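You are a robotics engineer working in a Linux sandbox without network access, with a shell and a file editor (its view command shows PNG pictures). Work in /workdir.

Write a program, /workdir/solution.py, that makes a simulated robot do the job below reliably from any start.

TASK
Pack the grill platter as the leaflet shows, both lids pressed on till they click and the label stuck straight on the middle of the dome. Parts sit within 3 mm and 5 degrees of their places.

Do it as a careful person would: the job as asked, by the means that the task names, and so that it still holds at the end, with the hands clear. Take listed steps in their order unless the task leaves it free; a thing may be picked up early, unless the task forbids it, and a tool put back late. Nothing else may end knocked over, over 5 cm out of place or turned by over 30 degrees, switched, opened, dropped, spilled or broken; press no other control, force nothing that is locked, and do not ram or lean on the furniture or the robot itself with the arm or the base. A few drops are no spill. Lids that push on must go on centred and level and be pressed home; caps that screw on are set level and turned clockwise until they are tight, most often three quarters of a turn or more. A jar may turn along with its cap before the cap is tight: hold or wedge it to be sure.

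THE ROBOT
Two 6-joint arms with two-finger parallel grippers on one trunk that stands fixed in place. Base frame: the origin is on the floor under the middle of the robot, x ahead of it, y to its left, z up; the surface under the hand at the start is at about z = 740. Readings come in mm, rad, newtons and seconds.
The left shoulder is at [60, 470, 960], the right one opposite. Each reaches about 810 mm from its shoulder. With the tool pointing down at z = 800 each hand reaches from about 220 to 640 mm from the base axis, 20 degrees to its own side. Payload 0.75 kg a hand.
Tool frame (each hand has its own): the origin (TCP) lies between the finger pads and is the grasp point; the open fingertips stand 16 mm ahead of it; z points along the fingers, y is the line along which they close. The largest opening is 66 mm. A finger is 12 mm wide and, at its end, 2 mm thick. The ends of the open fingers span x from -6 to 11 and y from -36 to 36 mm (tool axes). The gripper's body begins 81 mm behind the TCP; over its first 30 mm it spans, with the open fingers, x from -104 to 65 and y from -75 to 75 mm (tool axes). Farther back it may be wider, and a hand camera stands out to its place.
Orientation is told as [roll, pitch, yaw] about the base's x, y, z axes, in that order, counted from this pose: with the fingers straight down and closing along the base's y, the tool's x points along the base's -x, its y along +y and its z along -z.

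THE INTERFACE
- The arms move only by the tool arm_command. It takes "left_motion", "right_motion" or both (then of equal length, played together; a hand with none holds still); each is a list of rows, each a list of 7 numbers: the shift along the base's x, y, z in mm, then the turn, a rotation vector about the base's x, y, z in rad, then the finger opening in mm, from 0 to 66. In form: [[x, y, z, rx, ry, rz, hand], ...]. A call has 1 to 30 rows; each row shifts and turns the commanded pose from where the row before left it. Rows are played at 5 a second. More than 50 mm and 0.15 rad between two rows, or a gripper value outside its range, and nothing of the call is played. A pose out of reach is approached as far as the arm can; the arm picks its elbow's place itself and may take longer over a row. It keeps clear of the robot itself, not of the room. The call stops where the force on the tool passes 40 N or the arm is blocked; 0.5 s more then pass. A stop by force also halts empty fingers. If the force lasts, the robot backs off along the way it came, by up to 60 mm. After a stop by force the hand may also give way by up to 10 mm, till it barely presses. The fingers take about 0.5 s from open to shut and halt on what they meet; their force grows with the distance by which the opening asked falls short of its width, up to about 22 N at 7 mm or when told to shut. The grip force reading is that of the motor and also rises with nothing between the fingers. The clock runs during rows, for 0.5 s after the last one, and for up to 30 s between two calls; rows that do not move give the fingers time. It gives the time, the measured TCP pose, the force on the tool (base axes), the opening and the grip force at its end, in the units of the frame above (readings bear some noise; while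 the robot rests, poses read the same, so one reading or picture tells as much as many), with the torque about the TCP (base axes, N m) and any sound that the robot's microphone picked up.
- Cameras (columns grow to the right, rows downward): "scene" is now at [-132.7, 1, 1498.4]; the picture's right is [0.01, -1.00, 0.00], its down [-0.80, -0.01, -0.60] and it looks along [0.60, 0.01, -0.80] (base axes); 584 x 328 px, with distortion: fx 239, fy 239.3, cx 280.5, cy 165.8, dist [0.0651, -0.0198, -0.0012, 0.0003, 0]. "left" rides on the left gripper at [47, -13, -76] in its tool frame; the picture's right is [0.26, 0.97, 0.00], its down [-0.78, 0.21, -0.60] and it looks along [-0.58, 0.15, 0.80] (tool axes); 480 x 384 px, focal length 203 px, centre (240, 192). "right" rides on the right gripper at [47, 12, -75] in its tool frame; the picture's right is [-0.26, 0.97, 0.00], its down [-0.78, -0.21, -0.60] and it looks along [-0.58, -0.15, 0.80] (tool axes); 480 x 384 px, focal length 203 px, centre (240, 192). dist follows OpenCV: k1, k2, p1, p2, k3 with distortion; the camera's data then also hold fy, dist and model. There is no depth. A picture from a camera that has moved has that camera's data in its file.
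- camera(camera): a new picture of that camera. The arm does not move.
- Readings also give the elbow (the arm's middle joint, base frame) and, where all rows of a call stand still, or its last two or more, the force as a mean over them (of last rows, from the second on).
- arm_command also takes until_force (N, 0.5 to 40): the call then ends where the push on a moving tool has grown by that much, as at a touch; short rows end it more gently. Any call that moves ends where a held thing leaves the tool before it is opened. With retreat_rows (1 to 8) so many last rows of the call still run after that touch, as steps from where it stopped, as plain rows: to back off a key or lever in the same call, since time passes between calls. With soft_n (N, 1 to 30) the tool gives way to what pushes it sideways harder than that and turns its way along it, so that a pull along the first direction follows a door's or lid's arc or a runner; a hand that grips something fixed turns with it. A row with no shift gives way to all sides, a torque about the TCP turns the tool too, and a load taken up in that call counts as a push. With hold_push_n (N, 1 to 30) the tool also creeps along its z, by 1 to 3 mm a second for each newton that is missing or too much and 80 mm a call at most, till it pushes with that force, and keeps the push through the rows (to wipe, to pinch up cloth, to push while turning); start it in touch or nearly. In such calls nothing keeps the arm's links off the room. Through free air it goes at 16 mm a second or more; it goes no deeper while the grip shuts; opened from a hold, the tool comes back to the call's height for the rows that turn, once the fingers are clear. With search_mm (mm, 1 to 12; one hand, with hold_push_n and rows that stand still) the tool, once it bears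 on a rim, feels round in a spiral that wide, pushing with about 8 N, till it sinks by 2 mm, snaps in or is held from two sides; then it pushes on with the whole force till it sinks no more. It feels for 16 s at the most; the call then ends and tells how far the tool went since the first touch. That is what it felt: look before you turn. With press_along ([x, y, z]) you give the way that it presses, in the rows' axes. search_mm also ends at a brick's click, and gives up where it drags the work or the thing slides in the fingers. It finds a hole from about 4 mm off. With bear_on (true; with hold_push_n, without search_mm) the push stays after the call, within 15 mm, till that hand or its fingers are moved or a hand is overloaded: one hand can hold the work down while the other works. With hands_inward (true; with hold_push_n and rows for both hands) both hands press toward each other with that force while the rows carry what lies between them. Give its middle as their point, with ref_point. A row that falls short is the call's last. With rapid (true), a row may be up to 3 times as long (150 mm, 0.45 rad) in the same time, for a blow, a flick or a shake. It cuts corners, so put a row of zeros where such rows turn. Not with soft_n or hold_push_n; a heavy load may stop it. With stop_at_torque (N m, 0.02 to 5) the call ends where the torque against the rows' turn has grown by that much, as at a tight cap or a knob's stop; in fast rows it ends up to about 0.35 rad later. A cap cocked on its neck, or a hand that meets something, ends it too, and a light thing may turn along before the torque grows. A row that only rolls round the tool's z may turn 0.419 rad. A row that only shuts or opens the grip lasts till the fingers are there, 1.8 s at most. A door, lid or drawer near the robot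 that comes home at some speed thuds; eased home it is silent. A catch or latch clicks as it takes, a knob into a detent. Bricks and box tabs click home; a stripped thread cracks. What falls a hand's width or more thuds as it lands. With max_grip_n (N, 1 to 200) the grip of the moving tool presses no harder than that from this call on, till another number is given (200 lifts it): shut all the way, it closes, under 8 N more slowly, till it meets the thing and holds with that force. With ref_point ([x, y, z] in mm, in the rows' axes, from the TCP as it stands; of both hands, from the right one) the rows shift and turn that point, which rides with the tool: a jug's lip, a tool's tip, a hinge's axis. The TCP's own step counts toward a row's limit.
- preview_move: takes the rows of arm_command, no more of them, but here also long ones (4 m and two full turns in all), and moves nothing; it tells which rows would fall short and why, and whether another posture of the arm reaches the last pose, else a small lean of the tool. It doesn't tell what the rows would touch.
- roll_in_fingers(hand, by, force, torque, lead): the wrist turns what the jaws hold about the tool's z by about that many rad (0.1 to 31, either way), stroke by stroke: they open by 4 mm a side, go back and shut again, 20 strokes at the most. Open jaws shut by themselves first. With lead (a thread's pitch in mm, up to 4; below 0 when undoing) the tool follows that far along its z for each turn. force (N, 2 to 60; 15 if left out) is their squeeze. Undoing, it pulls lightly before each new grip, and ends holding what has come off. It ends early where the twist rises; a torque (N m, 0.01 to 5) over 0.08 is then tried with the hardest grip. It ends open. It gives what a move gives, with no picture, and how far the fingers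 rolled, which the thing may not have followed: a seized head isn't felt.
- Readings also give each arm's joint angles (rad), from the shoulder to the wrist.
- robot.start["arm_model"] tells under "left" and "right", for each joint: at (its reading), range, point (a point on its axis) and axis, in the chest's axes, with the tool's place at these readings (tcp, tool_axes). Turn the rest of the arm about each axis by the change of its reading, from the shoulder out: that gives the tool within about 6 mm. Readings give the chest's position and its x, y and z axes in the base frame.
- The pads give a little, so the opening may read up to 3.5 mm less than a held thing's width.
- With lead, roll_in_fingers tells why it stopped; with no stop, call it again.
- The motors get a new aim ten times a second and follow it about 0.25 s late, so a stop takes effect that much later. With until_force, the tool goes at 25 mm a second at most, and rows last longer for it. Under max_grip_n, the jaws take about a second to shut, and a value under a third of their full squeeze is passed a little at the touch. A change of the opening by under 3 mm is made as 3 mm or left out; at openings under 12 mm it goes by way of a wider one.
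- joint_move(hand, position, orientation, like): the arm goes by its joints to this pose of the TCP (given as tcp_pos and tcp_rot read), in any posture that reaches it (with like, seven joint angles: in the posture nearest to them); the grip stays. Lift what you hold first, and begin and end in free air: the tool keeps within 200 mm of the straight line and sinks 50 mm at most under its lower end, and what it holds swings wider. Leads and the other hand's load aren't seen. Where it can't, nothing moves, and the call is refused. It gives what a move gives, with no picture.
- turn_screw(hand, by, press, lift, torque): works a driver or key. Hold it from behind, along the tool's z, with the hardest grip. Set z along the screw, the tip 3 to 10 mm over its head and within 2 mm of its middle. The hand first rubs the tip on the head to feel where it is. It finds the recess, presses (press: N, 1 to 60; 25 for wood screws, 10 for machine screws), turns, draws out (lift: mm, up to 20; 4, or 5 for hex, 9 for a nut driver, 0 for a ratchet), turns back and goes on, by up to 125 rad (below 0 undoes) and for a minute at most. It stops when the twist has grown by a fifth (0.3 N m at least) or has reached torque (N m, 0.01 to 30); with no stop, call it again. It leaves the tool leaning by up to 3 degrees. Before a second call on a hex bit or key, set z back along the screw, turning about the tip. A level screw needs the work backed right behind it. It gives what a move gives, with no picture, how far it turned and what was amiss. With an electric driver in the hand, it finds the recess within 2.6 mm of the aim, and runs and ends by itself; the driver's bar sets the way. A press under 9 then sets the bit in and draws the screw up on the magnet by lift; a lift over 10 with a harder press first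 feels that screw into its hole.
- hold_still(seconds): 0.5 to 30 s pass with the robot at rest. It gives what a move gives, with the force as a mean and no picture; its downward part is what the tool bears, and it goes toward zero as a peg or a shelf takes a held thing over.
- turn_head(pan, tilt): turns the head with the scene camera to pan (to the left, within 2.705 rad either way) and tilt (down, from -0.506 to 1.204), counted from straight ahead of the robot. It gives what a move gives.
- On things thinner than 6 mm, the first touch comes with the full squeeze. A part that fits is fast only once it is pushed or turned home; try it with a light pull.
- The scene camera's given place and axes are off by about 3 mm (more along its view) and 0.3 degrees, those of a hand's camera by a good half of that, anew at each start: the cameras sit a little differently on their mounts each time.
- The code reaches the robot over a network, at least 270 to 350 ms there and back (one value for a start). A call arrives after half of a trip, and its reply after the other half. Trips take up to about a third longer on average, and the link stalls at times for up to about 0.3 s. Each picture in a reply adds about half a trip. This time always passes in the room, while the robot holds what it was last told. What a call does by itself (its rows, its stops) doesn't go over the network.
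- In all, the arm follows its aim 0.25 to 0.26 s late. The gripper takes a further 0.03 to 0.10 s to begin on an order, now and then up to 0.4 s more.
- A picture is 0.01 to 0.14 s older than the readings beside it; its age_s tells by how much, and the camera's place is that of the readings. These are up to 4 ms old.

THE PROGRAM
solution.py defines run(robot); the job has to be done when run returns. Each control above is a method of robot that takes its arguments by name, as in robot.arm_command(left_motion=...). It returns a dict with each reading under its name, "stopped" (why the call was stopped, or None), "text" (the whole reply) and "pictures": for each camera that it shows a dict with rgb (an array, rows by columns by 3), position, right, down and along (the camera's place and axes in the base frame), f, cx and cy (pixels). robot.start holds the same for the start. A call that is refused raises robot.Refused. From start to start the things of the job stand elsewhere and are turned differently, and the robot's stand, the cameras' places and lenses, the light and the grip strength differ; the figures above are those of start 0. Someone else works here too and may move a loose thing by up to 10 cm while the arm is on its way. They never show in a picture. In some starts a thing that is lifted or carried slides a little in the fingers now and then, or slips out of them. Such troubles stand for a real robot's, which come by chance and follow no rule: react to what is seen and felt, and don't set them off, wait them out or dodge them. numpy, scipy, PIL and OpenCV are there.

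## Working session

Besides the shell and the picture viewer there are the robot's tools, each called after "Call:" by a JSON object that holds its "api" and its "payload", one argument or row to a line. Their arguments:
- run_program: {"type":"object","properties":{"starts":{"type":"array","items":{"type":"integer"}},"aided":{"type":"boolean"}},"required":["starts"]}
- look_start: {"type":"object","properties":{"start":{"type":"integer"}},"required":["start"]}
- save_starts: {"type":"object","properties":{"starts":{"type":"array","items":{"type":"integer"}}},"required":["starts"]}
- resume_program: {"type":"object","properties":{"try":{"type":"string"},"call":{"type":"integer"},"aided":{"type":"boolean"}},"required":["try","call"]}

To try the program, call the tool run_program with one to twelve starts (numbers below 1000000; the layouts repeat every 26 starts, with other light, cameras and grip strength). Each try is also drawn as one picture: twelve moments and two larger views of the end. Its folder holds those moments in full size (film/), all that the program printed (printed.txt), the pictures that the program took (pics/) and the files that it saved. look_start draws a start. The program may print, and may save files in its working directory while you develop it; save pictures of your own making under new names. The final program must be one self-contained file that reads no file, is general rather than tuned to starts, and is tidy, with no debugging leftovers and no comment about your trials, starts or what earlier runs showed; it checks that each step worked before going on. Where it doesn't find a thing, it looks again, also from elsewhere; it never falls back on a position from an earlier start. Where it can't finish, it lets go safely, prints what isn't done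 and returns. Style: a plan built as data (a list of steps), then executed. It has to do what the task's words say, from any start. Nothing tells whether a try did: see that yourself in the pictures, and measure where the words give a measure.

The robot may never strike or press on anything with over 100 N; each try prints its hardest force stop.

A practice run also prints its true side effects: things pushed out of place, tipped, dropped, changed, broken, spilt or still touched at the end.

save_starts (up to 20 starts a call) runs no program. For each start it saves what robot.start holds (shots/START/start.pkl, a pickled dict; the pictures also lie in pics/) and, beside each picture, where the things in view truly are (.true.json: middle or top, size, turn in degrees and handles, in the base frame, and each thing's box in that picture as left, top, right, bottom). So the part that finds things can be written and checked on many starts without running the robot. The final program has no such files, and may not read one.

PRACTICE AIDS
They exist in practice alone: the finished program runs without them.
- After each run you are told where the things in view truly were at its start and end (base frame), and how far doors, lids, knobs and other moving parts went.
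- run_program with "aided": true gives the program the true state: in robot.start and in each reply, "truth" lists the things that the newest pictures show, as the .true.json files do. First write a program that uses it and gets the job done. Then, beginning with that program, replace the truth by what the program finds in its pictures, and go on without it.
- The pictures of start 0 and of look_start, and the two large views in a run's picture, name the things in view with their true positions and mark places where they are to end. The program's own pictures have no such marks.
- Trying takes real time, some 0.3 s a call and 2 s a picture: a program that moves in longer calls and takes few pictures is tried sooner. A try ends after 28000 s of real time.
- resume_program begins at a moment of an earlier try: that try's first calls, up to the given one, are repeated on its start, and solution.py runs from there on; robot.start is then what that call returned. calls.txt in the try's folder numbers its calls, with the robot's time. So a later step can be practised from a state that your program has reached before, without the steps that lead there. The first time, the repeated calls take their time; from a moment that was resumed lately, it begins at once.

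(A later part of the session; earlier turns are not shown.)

View /workdir/pics/m.png

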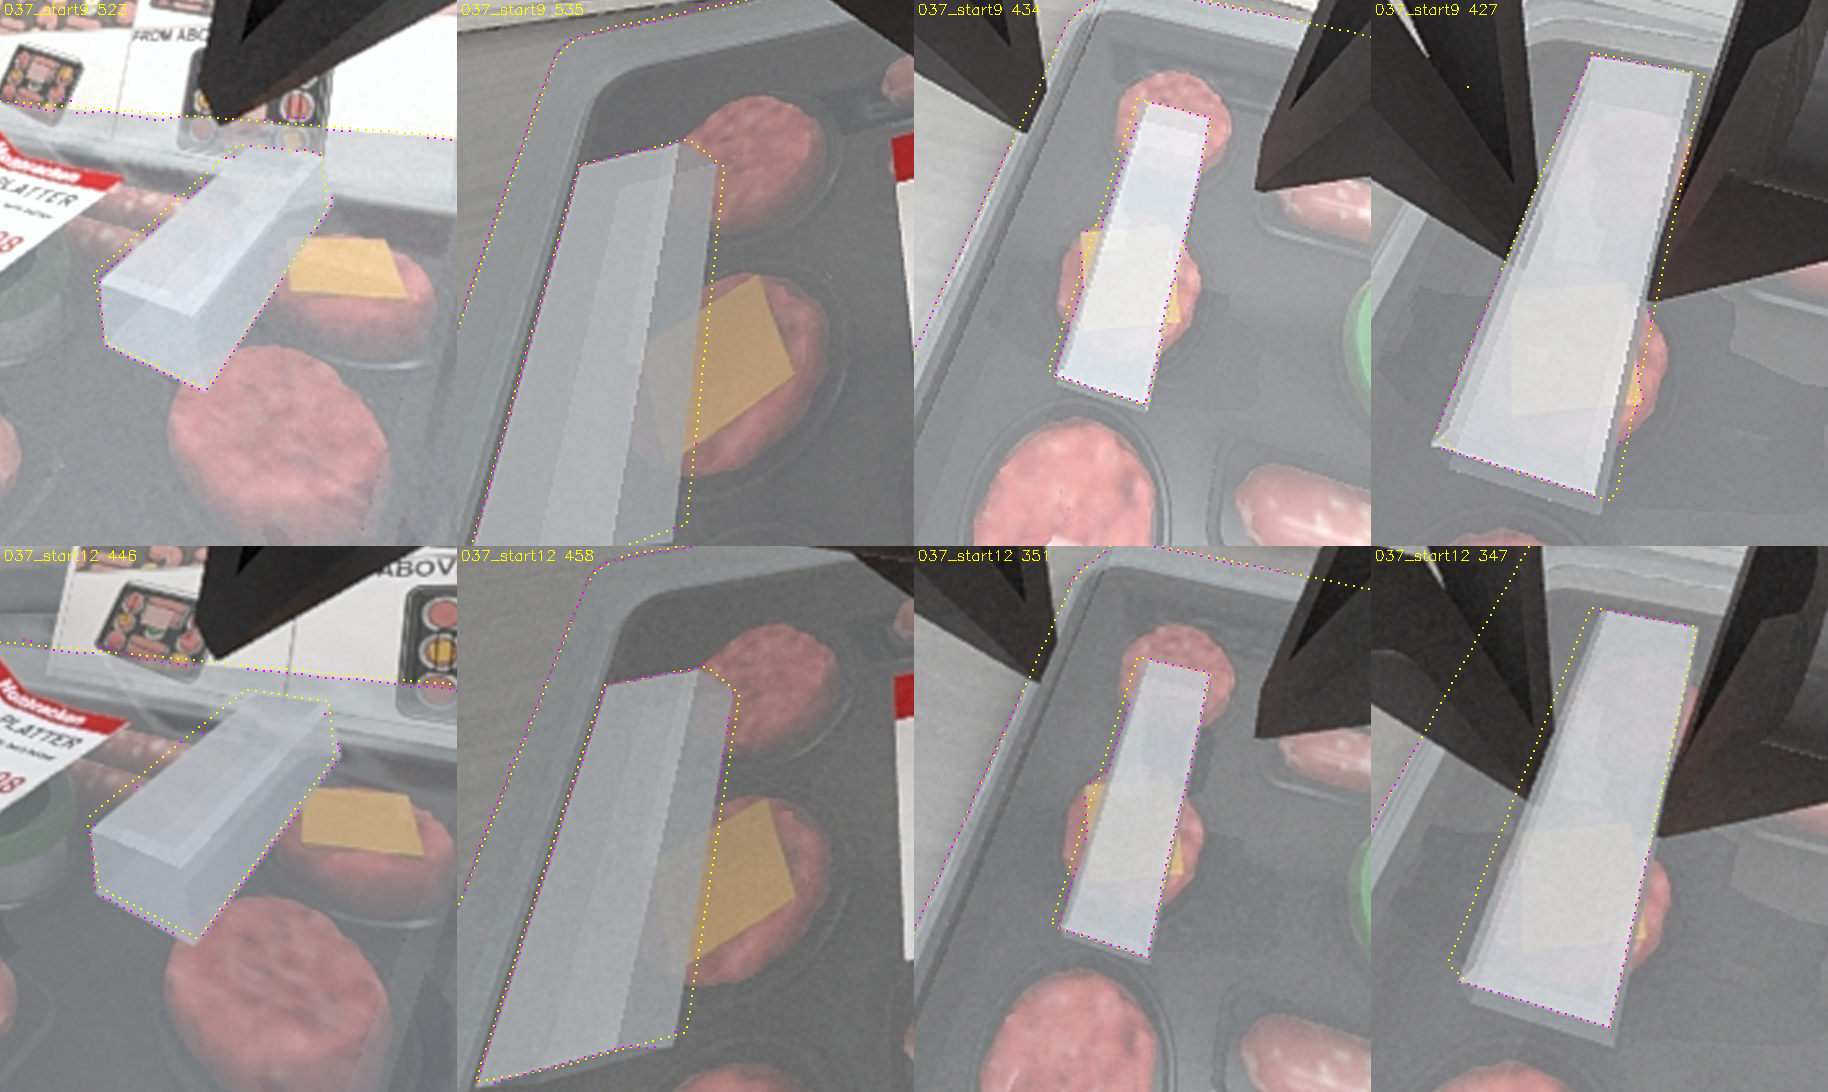

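```bash
cd /workdir && wc -l src/*.py && cat src/a_geom.py src/b_arm.py
```

```text
  199 src/a_geom.py
  267 src/b_arm.py
  178 src/c_things.py
  300 src/d_vision.py
  139 src/e_find.py
  251 src/f_world.py
  190 src/g_grasps.py
  235 src/h_moves.py
  169 src/i_label.py
  102 src/j_plan.py
 2030 total
import itertools
import math

import cv2
import numpy as np
from scipy.spatial.transform import Rotation

TABLE = 740.0
UP = np.array([0.0, 0.0, 1.0])
POINTING_DOWN = np.diag([-1.0, 1.0, -1.0])


class Trouble(Exception):
    """A step did not work out."""


# ---------------------------------------------------------------- geometry

def rot_x(a):
    c, s = math.cos(a), math.sin(a)
    return np.array([[1, 0, 0], [0, c, -s], [0, s, c]])


def rot_y(a):
    c, s = math.cos(a), math.sin(a)
    return np.array([[c, 0, s], [0, 1, 0], [-s, 0, c]])


def rot_z(a):
    c, s = math.cos(a), math.sin(a)
    return np.array([[c, -s, 0], [s, c, 0], [0, 0, 1]])


def exp_rot(w):
    return Rotation.from_rotvec(w).as_matrix()


def log_rot(R):
    return Rotation.from_matrix(R).as_rotvec()


def frame(p=(0, 0, 0), R=None):
    T = np.eye(4)
    T[:3, 3] = p
    if R is not None:
        T[:3, :3] = R
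    return T


def inv(T):
    return frame(-T[:3, :3].T @ T[:3, 3], T[:3, :3].T)


def apply(T, P):
    return np.asarray(P, float) @ T[:3, :3].T + T[:3, 3]


def shifted(T, d):
    return frame(T[:3, 3] + d, T[:3, :3])


def nudged(T, d):
    """T shifted by d[:3] and turned about its own origin by d[3:]."""
    return frame(T[:3, 3] + d[:3], exp_rot(d[3:]) @ T[:3, :3])


def gap_between(A, B):
    """The shift and turn that take A to B."""
    return np.r_[B[:3, 3] - A[:3, 3], log_rot(B[:3, :3] @ A[:3, :3].T)]


def yaw_of(T):
    return math.atan2(T[1, 0], T[0, 0])


def tilt_of(T):
    return math.acos(min(1.0, abs(T[2, 2])))


def level(T):
    return frame(T[:3, 3], rot_z(yaw_of(T)))


def bearing(start, end):
    return math.atan2(end[1] - start[1], end[0] - start[0])


def hinged(point, R):
    """A turn about a point."""
    return frame(point, R) @ frame(-np.asarray(point, float))


def wrap(a, period=2 * math.pi):
    return (a + period / 2) % period - period / 2


def norm(v):
    return float(np.linalg.norm(v))


def leaning(heading, tilt):
    """Tool axes: fingers down, leaning forward by tilt toward heading, the camera trailing."""
    return rot_z(heading) @ rot_y(-tilt) @ POINTING_DOWN


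def outline(a, b, r, z, step=4.0):
    """Points and outward normals round a rectangle of half sides a, b and corner radius r."""
    points, normals = [], []
    corners = np.array([(1, 1), (-1, 1), (-1, -1), (1, -1), (1, 1)]) * [a - r, b - r]
    for k in range(4):
        n = int(r * math.pi / 2 / step) + 1
        for t in (np.arange(n) + 0.5) / n:
            d = np.array([math.cos((k + t) * math.pi / 2), math.sin((k + t) * math.pi / 2)])
            points.append(corners[k] + r * d)
            normals.append(d)
        d = np.array([math.cos((k + 1) * math.pi / 2), math.sin((k + 1) * math.pi / 2)])
        n = int(norm(corners[k + 1] - corners[k]) / step)
        for t in (np.arange(n) + 0.5) / max(n, 1):
            points.append(corners[k] + (corners[k + 1] - corners[k]) * t + r * d)
            normals.append(d)
    return np.c_[points, np.full(len(points), z)], np.c_[normals, np.zeros(len(points))]


def beyond_outline(x, y, a, b, r):
    """How far points lie outside that rectangle."""
    u, v = np.abs(x) - a + r, np.abs(y) - b + r
    return np.hypot(np.maximum(u, 0), np.maximum(v, 0)) + np.minimum(np.maximum(u, v), 0) - r


def lathe(*profile):
    """Vertices of a round body given as (radius, height) pairs."""
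    return np.vstack([outline(r, r, r, z, r / 8)[0] for r, z in profile])


def box(x0, x1, y0, y1, z0, z1):
    return np.array([(x, y, z) for x in (x0, x1) for y in (y0, y1) for z in (z0, z1)], float)


# ---------------------------------------------------------------- kinematics

class Chain:
    """One arm's links, measured from the robot's arm model."""

    def __init__(self, model, chest):
        point, at = np.array(model["point"]), model["at"]
        self.side = 1 if point[1][1] > 0 else -1
        self.shoulder = point[1] + np.round(chest)
        upper = point[3] - point[1]
        self.upper = norm(upper)
        outward = rot_z(-self.side * at[0])[:, 0]
        self.crank = math.atan2(upper @ outward, upper[2]) - at[1]
        self.fore = norm(point[5] - point[3])
        self.hand = norm(np.array(model["tcp"]) - point[5])
        self.limits = np.delete(np.array(model["range"]), 2, 0)

    def links(self, q):
        """The tool's frame, and a point on each joint's axis with its direction."""
        s = self.side
        waist = rot_z(-s * q[0])
        elbow = self.shoulder + waist @ rot_y(q[1] + self.crank)[:, 2] * self.upper
        fore = waist @ rot_y(q[1] + q[2] - math.pi / 2)
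        wrist = elbow + fore[:, 0] * self.fore
        rolled = fore @ rot_x(-s * q[3])
        hand = rolled @ rot_y(q[4])
        tool = frame(wrist + hand[:, 0] * self.hand, hand @ rot_x(-s * q[5]) @ rot_y(math.pi / 2))
        points = np.array([self.shoulder, self.shoulder, elbow, wrist, wrist, wrist])
        axes = np.array([-s * UP, waist[:, 1], waist[:, 1], -s * fore[:, 0], rolled[:, 1], -s * hand[:, 0]])
        return tool, points, axes

    def tool(self, q):
        return self.links(q)[0]

    def jacobian(self, q, at):
        _, points, axes = self.links(q)
        return np.c_[np.cross(axes, at - points), axes].T

    def stretch(self, T):
        """How far the wrist is from the shoulder, as a share of the arm's length."""
        return norm(T[:3, 3] - T[:3, 2] * self.hand - self.shoulder) / (self.upper + self.fore)

    def solve(self, T, near=None):
        """Joint angles for a tool frame, or None; without near, those that roll the forearm least."""
        s, a, b = self.side, self.upper, self.fore
        w = T[:3, 3] - T[:3, 2] * self.hand - self.shoulder
        d = norm(w)
        if not 30 < d < a + b - 0.01:
            return None
        heading, rise = math.atan2(w[1], w[0]), math.asin(w[2] / d)
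        q1 = math.pi / 2 - rise - math.acos((a * a + d * d - b * b) / (2 * a * d)) - self.crank
        dip = math.acos((b * b + d * d - a * a) / (2 * b * d)) - rise
        M = (rot_z(heading) @ rot_y(dip)).T @ T[:3, :3] @ rot_y(-math.pi / 2)
        both = [np.array([-s * heading, q1, dip + math.pi / 2 - q1,
                          -s * math.atan2(k * M[1, 0], -k * M[2, 0]),
                          k * math.acos(np.clip(M[0, 0], -1, 1)),
                          -s * math.atan2(k * M[0, 1], k * M[0, 2])]) for k in (1, -1)]
        return min(both, key=lambda q: abs(q[3]) if near is None else np.abs(q - near).sum())

    def allows(self, q, margin=0.06):
        return q is not None and bool(np.all((q > self.limits[:, 0] + margin) & (q < self.limits[:, 1] - margin)))


# ---------------------------------------------------------------- the arms

class Link:
    """The robot's controls, with its newest readings and a count of the clicks it has heard."""

    def __init__(self, robot):
        self.robot = robot
        self.readings = robot.start
        self.clicks = 0

    def call(self, control, **arguments):
        reply = getattr(self.robot, control)(**arguments)
        if "t" in reply:
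            self.readings = reply
        heard = [line for line in reply["text"].lower().splitlines() if line.startswith("heard")]
        self.clicks += sum("click" in line or "snap" in line for line in heard)
        return reply

    def picture(self, camera):
        return self.call("camera", camera=camera)["pictures"][camera]


class Arm:
    """Drives one arm in joint space, allowing for the sag and the friction of its soft joints."""

    def __init__(self, link, name, belief):
        start = link.robot.start
        self.link, self.name, self.belief = link, name, belief
        self.chain = Chain(start["arm_model"][name], start["chest position"])
        self.opening = 66.0
        self.held = None
        self.learnt = np.zeros((6, 2))
        self.doubt = np.tile(np.eye(2) * 0.003 ** 2, (6, 1, 1))
        self.read()
        self.forget_aim()
        along_lens = np.array([[start["pictures"][name][k][i] for k in ("right", "down", "along")] for i in range(3)])
        u, _, vt = np.linalg.svd(along_lens)
        self.lens = inv(self.chain.tool(self.q)) @ frame(start["pictures"][name]["position"], u @ vt)
        self.offset = belief.add(np.radians([1.0, 1.0, 1.0, 2.5, 2.5, 4.0]))
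        self.wobble = belief.add(WOBBLE)
        self.mount = belief.add([2.0, 2.0, 2.5, 0.004, 0.004, 0.004])
        self.seen_at = self.q

    def reading(self, what):
        return np.array(self.link.readings[f"{self.name}_{what}"], float)

    def read(self):
        rough = np.delete(self.reading("joint angles"), 2)
        axes = Rotation.from_euler("xyz", self.reading("tcp_rot")).as_matrix() @ POINTING_DOWN
        fine = self.chain.solve(frame(self.reading("tcp_pos"), axes), rough)
        self.q = fine if fine is not None and np.abs(fine - rough).max() < 0.03 else rough
        self.gap = float(self.reading("finger_gap"))

    def give(self, q):
        """How far each joint's aim has to lead it: a part for its weight and a part for its friction."""
        tool, points, axes = self.chain.links(q)
        lever = np.cross(tool[:3, 3] - 110 * tool[:3, 2] - points, axes)[:, 2] / 1000
        sag = -lever * [0, 0.048, 0.028, 0, 0, 0]
        play = np.array([0.0035, 0.0055, 0.006, 0.003, 0.004, 0.003]) + np.abs(lever) * [0, 0.022, 0, 0, 0, 0]
        return sag + self.learnt[:, 0], np.maximum(play + self.learnt[:, 1], 0.001)

    def learn(self, short, way, travel):
        """Mends the two parts of the give by how far the joints fell short, coming from the given sides."""
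        self.doubt[:, 0, 0] += 0.0006 ** 2 + (0.005 * min(travel, 1)) ** 2
        self.doubt[:, 1, 1] += 0.0002 ** 2 + (0.001 * min(travel, 1)) ** 2
        for j in np.nonzero(way)[0]:
            h = np.array([1, way[j]])
            spread = h @ self.doubt[j] @ h + (0.003 if j else 0.0015) ** 2
            gain = self.doubt[j] @ h / spread
            self.learnt[j] += gain * np.clip(short[j], -3 * math.sqrt(spread), 3 * math.sqrt(spread))
            self.doubt[j] -= np.outer(gain, gain) * spread

    def forget_aim(self):
        """After a stop the robot's command is not known: take it to be where the arm is."""
        self.learnt[:, 0] = 0
        self.doubt[:, 0, :] = self.doubt[:, :, 0] = 0
        self.doubt[:, 0, 0] = 0.015 ** 2
        self.aim = self.q + self.give(self.q)[0]

    def error(self, q):
        """What the joints truly stand at beyond their readings q."""
        x = self.belief.x
        return x[self.offset] + x[self.wobble] * fading(q - self.seen_at)

    @property
    def pose(self):
        return self.chain.tool(self.q + self.error(self.q))

    @property
    def camera(self):
        return self.pose @ nudged(self.lens, self.belief.x[self.mount])

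    def joints_for(self, T, near=None):
        q = self.chain.solve(T, near)
        if q is None:
            raise Trouble(f"the {self.name} hand can't reach {np.round(T[:3, 3])}")
        return q - self.error(q - self.belief.x[self.offset])

    def rows_between(self, a, b, pace):
        count = 1
        while True:
            poses = [self.chain.tool(a + (b - a) * k / count) for k in range(count + 1)]
            rows = [gap_between(p, n) for p, n in zip(poses, poses[1:])]
            over = max(max(norm(r[:3]) / pace, norm(r[3:]) / min(0.13, pace / 250)) for r in rows)
            if over <= 1:
                return rows
            count = max(count + 1, int(count * over))

    def send(self, rows, **options):
        rows = [[float(v) for v in row] + [float(self.opening)] for row in rows]
        for k in range(0, len(rows), 30):
            reply = self.link.call("arm_command", **{f"{self.name}_motion": rows[k:k + 30]}, **options)
            self.read()
            if reply["stopped"] or "out of reach" in reply["text"]:
                self.forget_aim()
                return reply["stopped"] or "out of reach"
        return None

    def aim_at(self, aim, pace=45):
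        rows, self.aim = self.rows_between(self.aim, aim, pace), aim
        return rows

    def load(self, q, point, force):
        """The joints' torques with which a point of the tool bears straight down."""
        return self.chain.jacobian(q, apply(self.chain.tool(q), point))[:3].T @ UP * -force / 1000

    def drive(self, path, pace=40, push=0.0):
        """Takes the joint readings through the given angles, and ends with no joint urged on."""
        start = at = self.q
        rows, way = [], np.zeros(6)
        for q in path:
            sag, play = self.give(q)
            moves = np.abs(q - at) > 0.001
            slack = (np.where(moves, np.sign(q - at), way) - way) * play
            if np.abs(slack).max() > 0.01 and np.abs(q - at).max() > 0.015:
                rows += self.aim_at(self.aim + 0.8 * slack)
            way, at = np.where(moves, np.sign(q - at), way), np.where(moves, q, at)
            rows += self.aim_at(at + sag + way * play + self.load(q, TIP, push) / JOINT_STIFFNESS, pace)
        rows += [np.zeros(6)] * 4 + self.aim_at(at + sag)
        stop = self.send(rows)
        if stop:
            raise Trouble(f"the {self.name} arm was stopped: {stop}")
        if not push:
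            self.learn(at - self.q, way, norm(at - start))

    def swing_to(self, q):
        """Lets the robot move the joints itself, as rows can't lead the wrist through its straight posture."""
        aim = q + self.give(q)[0]
        T = self.chain.tool(aim)
        angles = Rotation.from_matrix(T[:3, :3] @ POINTING_DOWN).as_euler("xyz")
        reply = self.link.call("joint_move", hand=self.name, position=T[:3, 3].tolist(), orientation=angles.tolist(),
                               like=np.insert(aim, 2, 0).tolist())
        self.read()
        self.aim = aim
        if reply["stopped"] or np.abs(self.q - q).max() > 0.2:
            self.forget_aim()
            raise Trouble(f"the {self.name} arm didn't get its wrist round")

    def follow(self, path, pace):
        """Drives along a path in free air, which may bend the wrist over to its other side."""
        while path:
            straight = np.abs(np.array(path)[:, 4]) < 0.2
            if path[-1][4] * self.q[4] > 0 or not straight.any():
                return self.drive(path, pace)
            first, last = np.nonzero(straight)[0][[0, -1]]
            if first:
                self.drive(path[:first], pace)
            self.swing_to(path[min(last + 1, len(path) - 1)])
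            path = path[last + 2:]

    def line_to(self, *targets, pace=30, push=0.0):
        """Moves the tool along straight lines through the given frames."""
        path, T, q = [], self.pose, self.q
        for target in targets:
            d = gap_between(T, target)
            count = int(max(norm(d[:3]) / pace, norm(d[3:]) * 250 / pace)) + 1
            for k in range(1, count + 1):
                q = self.joints_for(nudged(T, d * k / count), q)
                path.append(q)
            T = target
        self.drive(path, pace * 1.5 if pace < 30 else 45, push)

    def ease_to(self, T, point=(0, 0, 0), stiffness=40.0):
        """A short, exact move of a point of the tool.

        A heavy joint lands less surely than the wrist does, so the wrist takes over its part
        where that costs only a slight lean.
        """
        at = apply(self.pose, point)
        weights = np.r_[1, 1, 1, np.full(3, stiffness)]
        wanted = weights * np.r_[apply(T, point) - at, gap_between(self.pose, T)[3:]]
        J = weights[:, None] * self.chain.jacobian(self.q + self.error(self.q), at)
        scatter = 0.002 * np.linalg.norm(J[:3, :3], axis=0)
        choices = []
        for heavy in itertools.product((0, 1), repeat=3):
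            used = J * np.r_[heavy, 1, 1, 1]
            step = np.linalg.solve(used.T @ used + 30 * np.eye(6), used.T @ wanted)
            choices.append((norm(J @ step - wanted) ** 2 + norm(heavy * scatter) ** 2, heavy, step))
        self.drive([self.q + min(choices)[2]])

    def miss(self, T, point=(0, 0, 0)):
        return apply(T, point) - apply(self.pose, point)

    def settle_at(self, T, point=(0, 0, 0), within=1.0, height=1.5, tries=4, stiffness=40.0):
        """Eases a point of the tool to its place; gives the distance that is left sideways."""
        for _ in range(tries):
            d = self.miss(T, point)
            if norm(d[:2]) < within and abs(d[2]) < height:
                break
            self.ease_to(shifted(T, -UP * d[2] * (abs(d[2]) < height)), point, stiffness)
        return norm(self.miss(T, point)[:2])

    def press(self, T, point, force):
        """Bears straight down with a point of the tool, giving each joint just its share of the load."""
        q = self.joints_for(T, self.q)
        torque = self.load(q, point, force)
        sag, play = self.give(q)
        lead = torque / JOINT_STIFFNESS + play * np.tanh(torque / 1.5)
        return self.send(self.aim_at(q + sag + lead, 5) + [np.zeros(6)] * 3)

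    def grip(self, opening, force=None, rows=1):
        self.opening = float(np.clip(opening, 0, 66))
        self.send([np.zeros(6)] * rows, **({} if force is None else {"max_grip_n": force}))


JOINT_STIFFNESS = np.array([170, 170, 270, 140, 140, 140])
WOBBLE = np.radians([0.15, 0.2, 0.25, 0.35, 0.35, 0.4])


def fading(joint_travel):
    """How much of the joints' passing error is left after they have travelled so far."""
    return math.exp(-norm(joint_travel) / 0.8)


class Belief:
    """A Gaussian over the arms' errors and the places of the things."""

    def __init__(self):
        self.x = np.zeros(0)
        self.cov = np.zeros((0, 0))

    def add(self, spread):
        part = slice(len(self.x), len(self.x) + len(spread))
        self.x = np.r_[self.x, np.zeros(len(spread))]
        self.cov = np.pad(self.cov, (0, len(spread)))
        self.reset(part, spread)
        return part

    def reset(self, part, spread):
        self.x[part] = 0
        self.cov[part, :] = self.cov[:, part] = 0
        self.cov[part, part] = np.diag(np.square(spread))

    def loosen(self, part, spread, keep=1.0):
        self.x[part] *= keep
        self.cov[part, :] *= keep
        self.cov[:, part] *= keep
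        self.cov[part, part] += np.diag(np.square(spread))

    def share(self, indices, spread):
        """Allows for one error that all of the given numbers have in common."""
        self.cov[np.ix_(indices, indices)] += spread ** 2

    def spread(self, part):
        return np.sqrt(np.diag(self.cov)[part])
```

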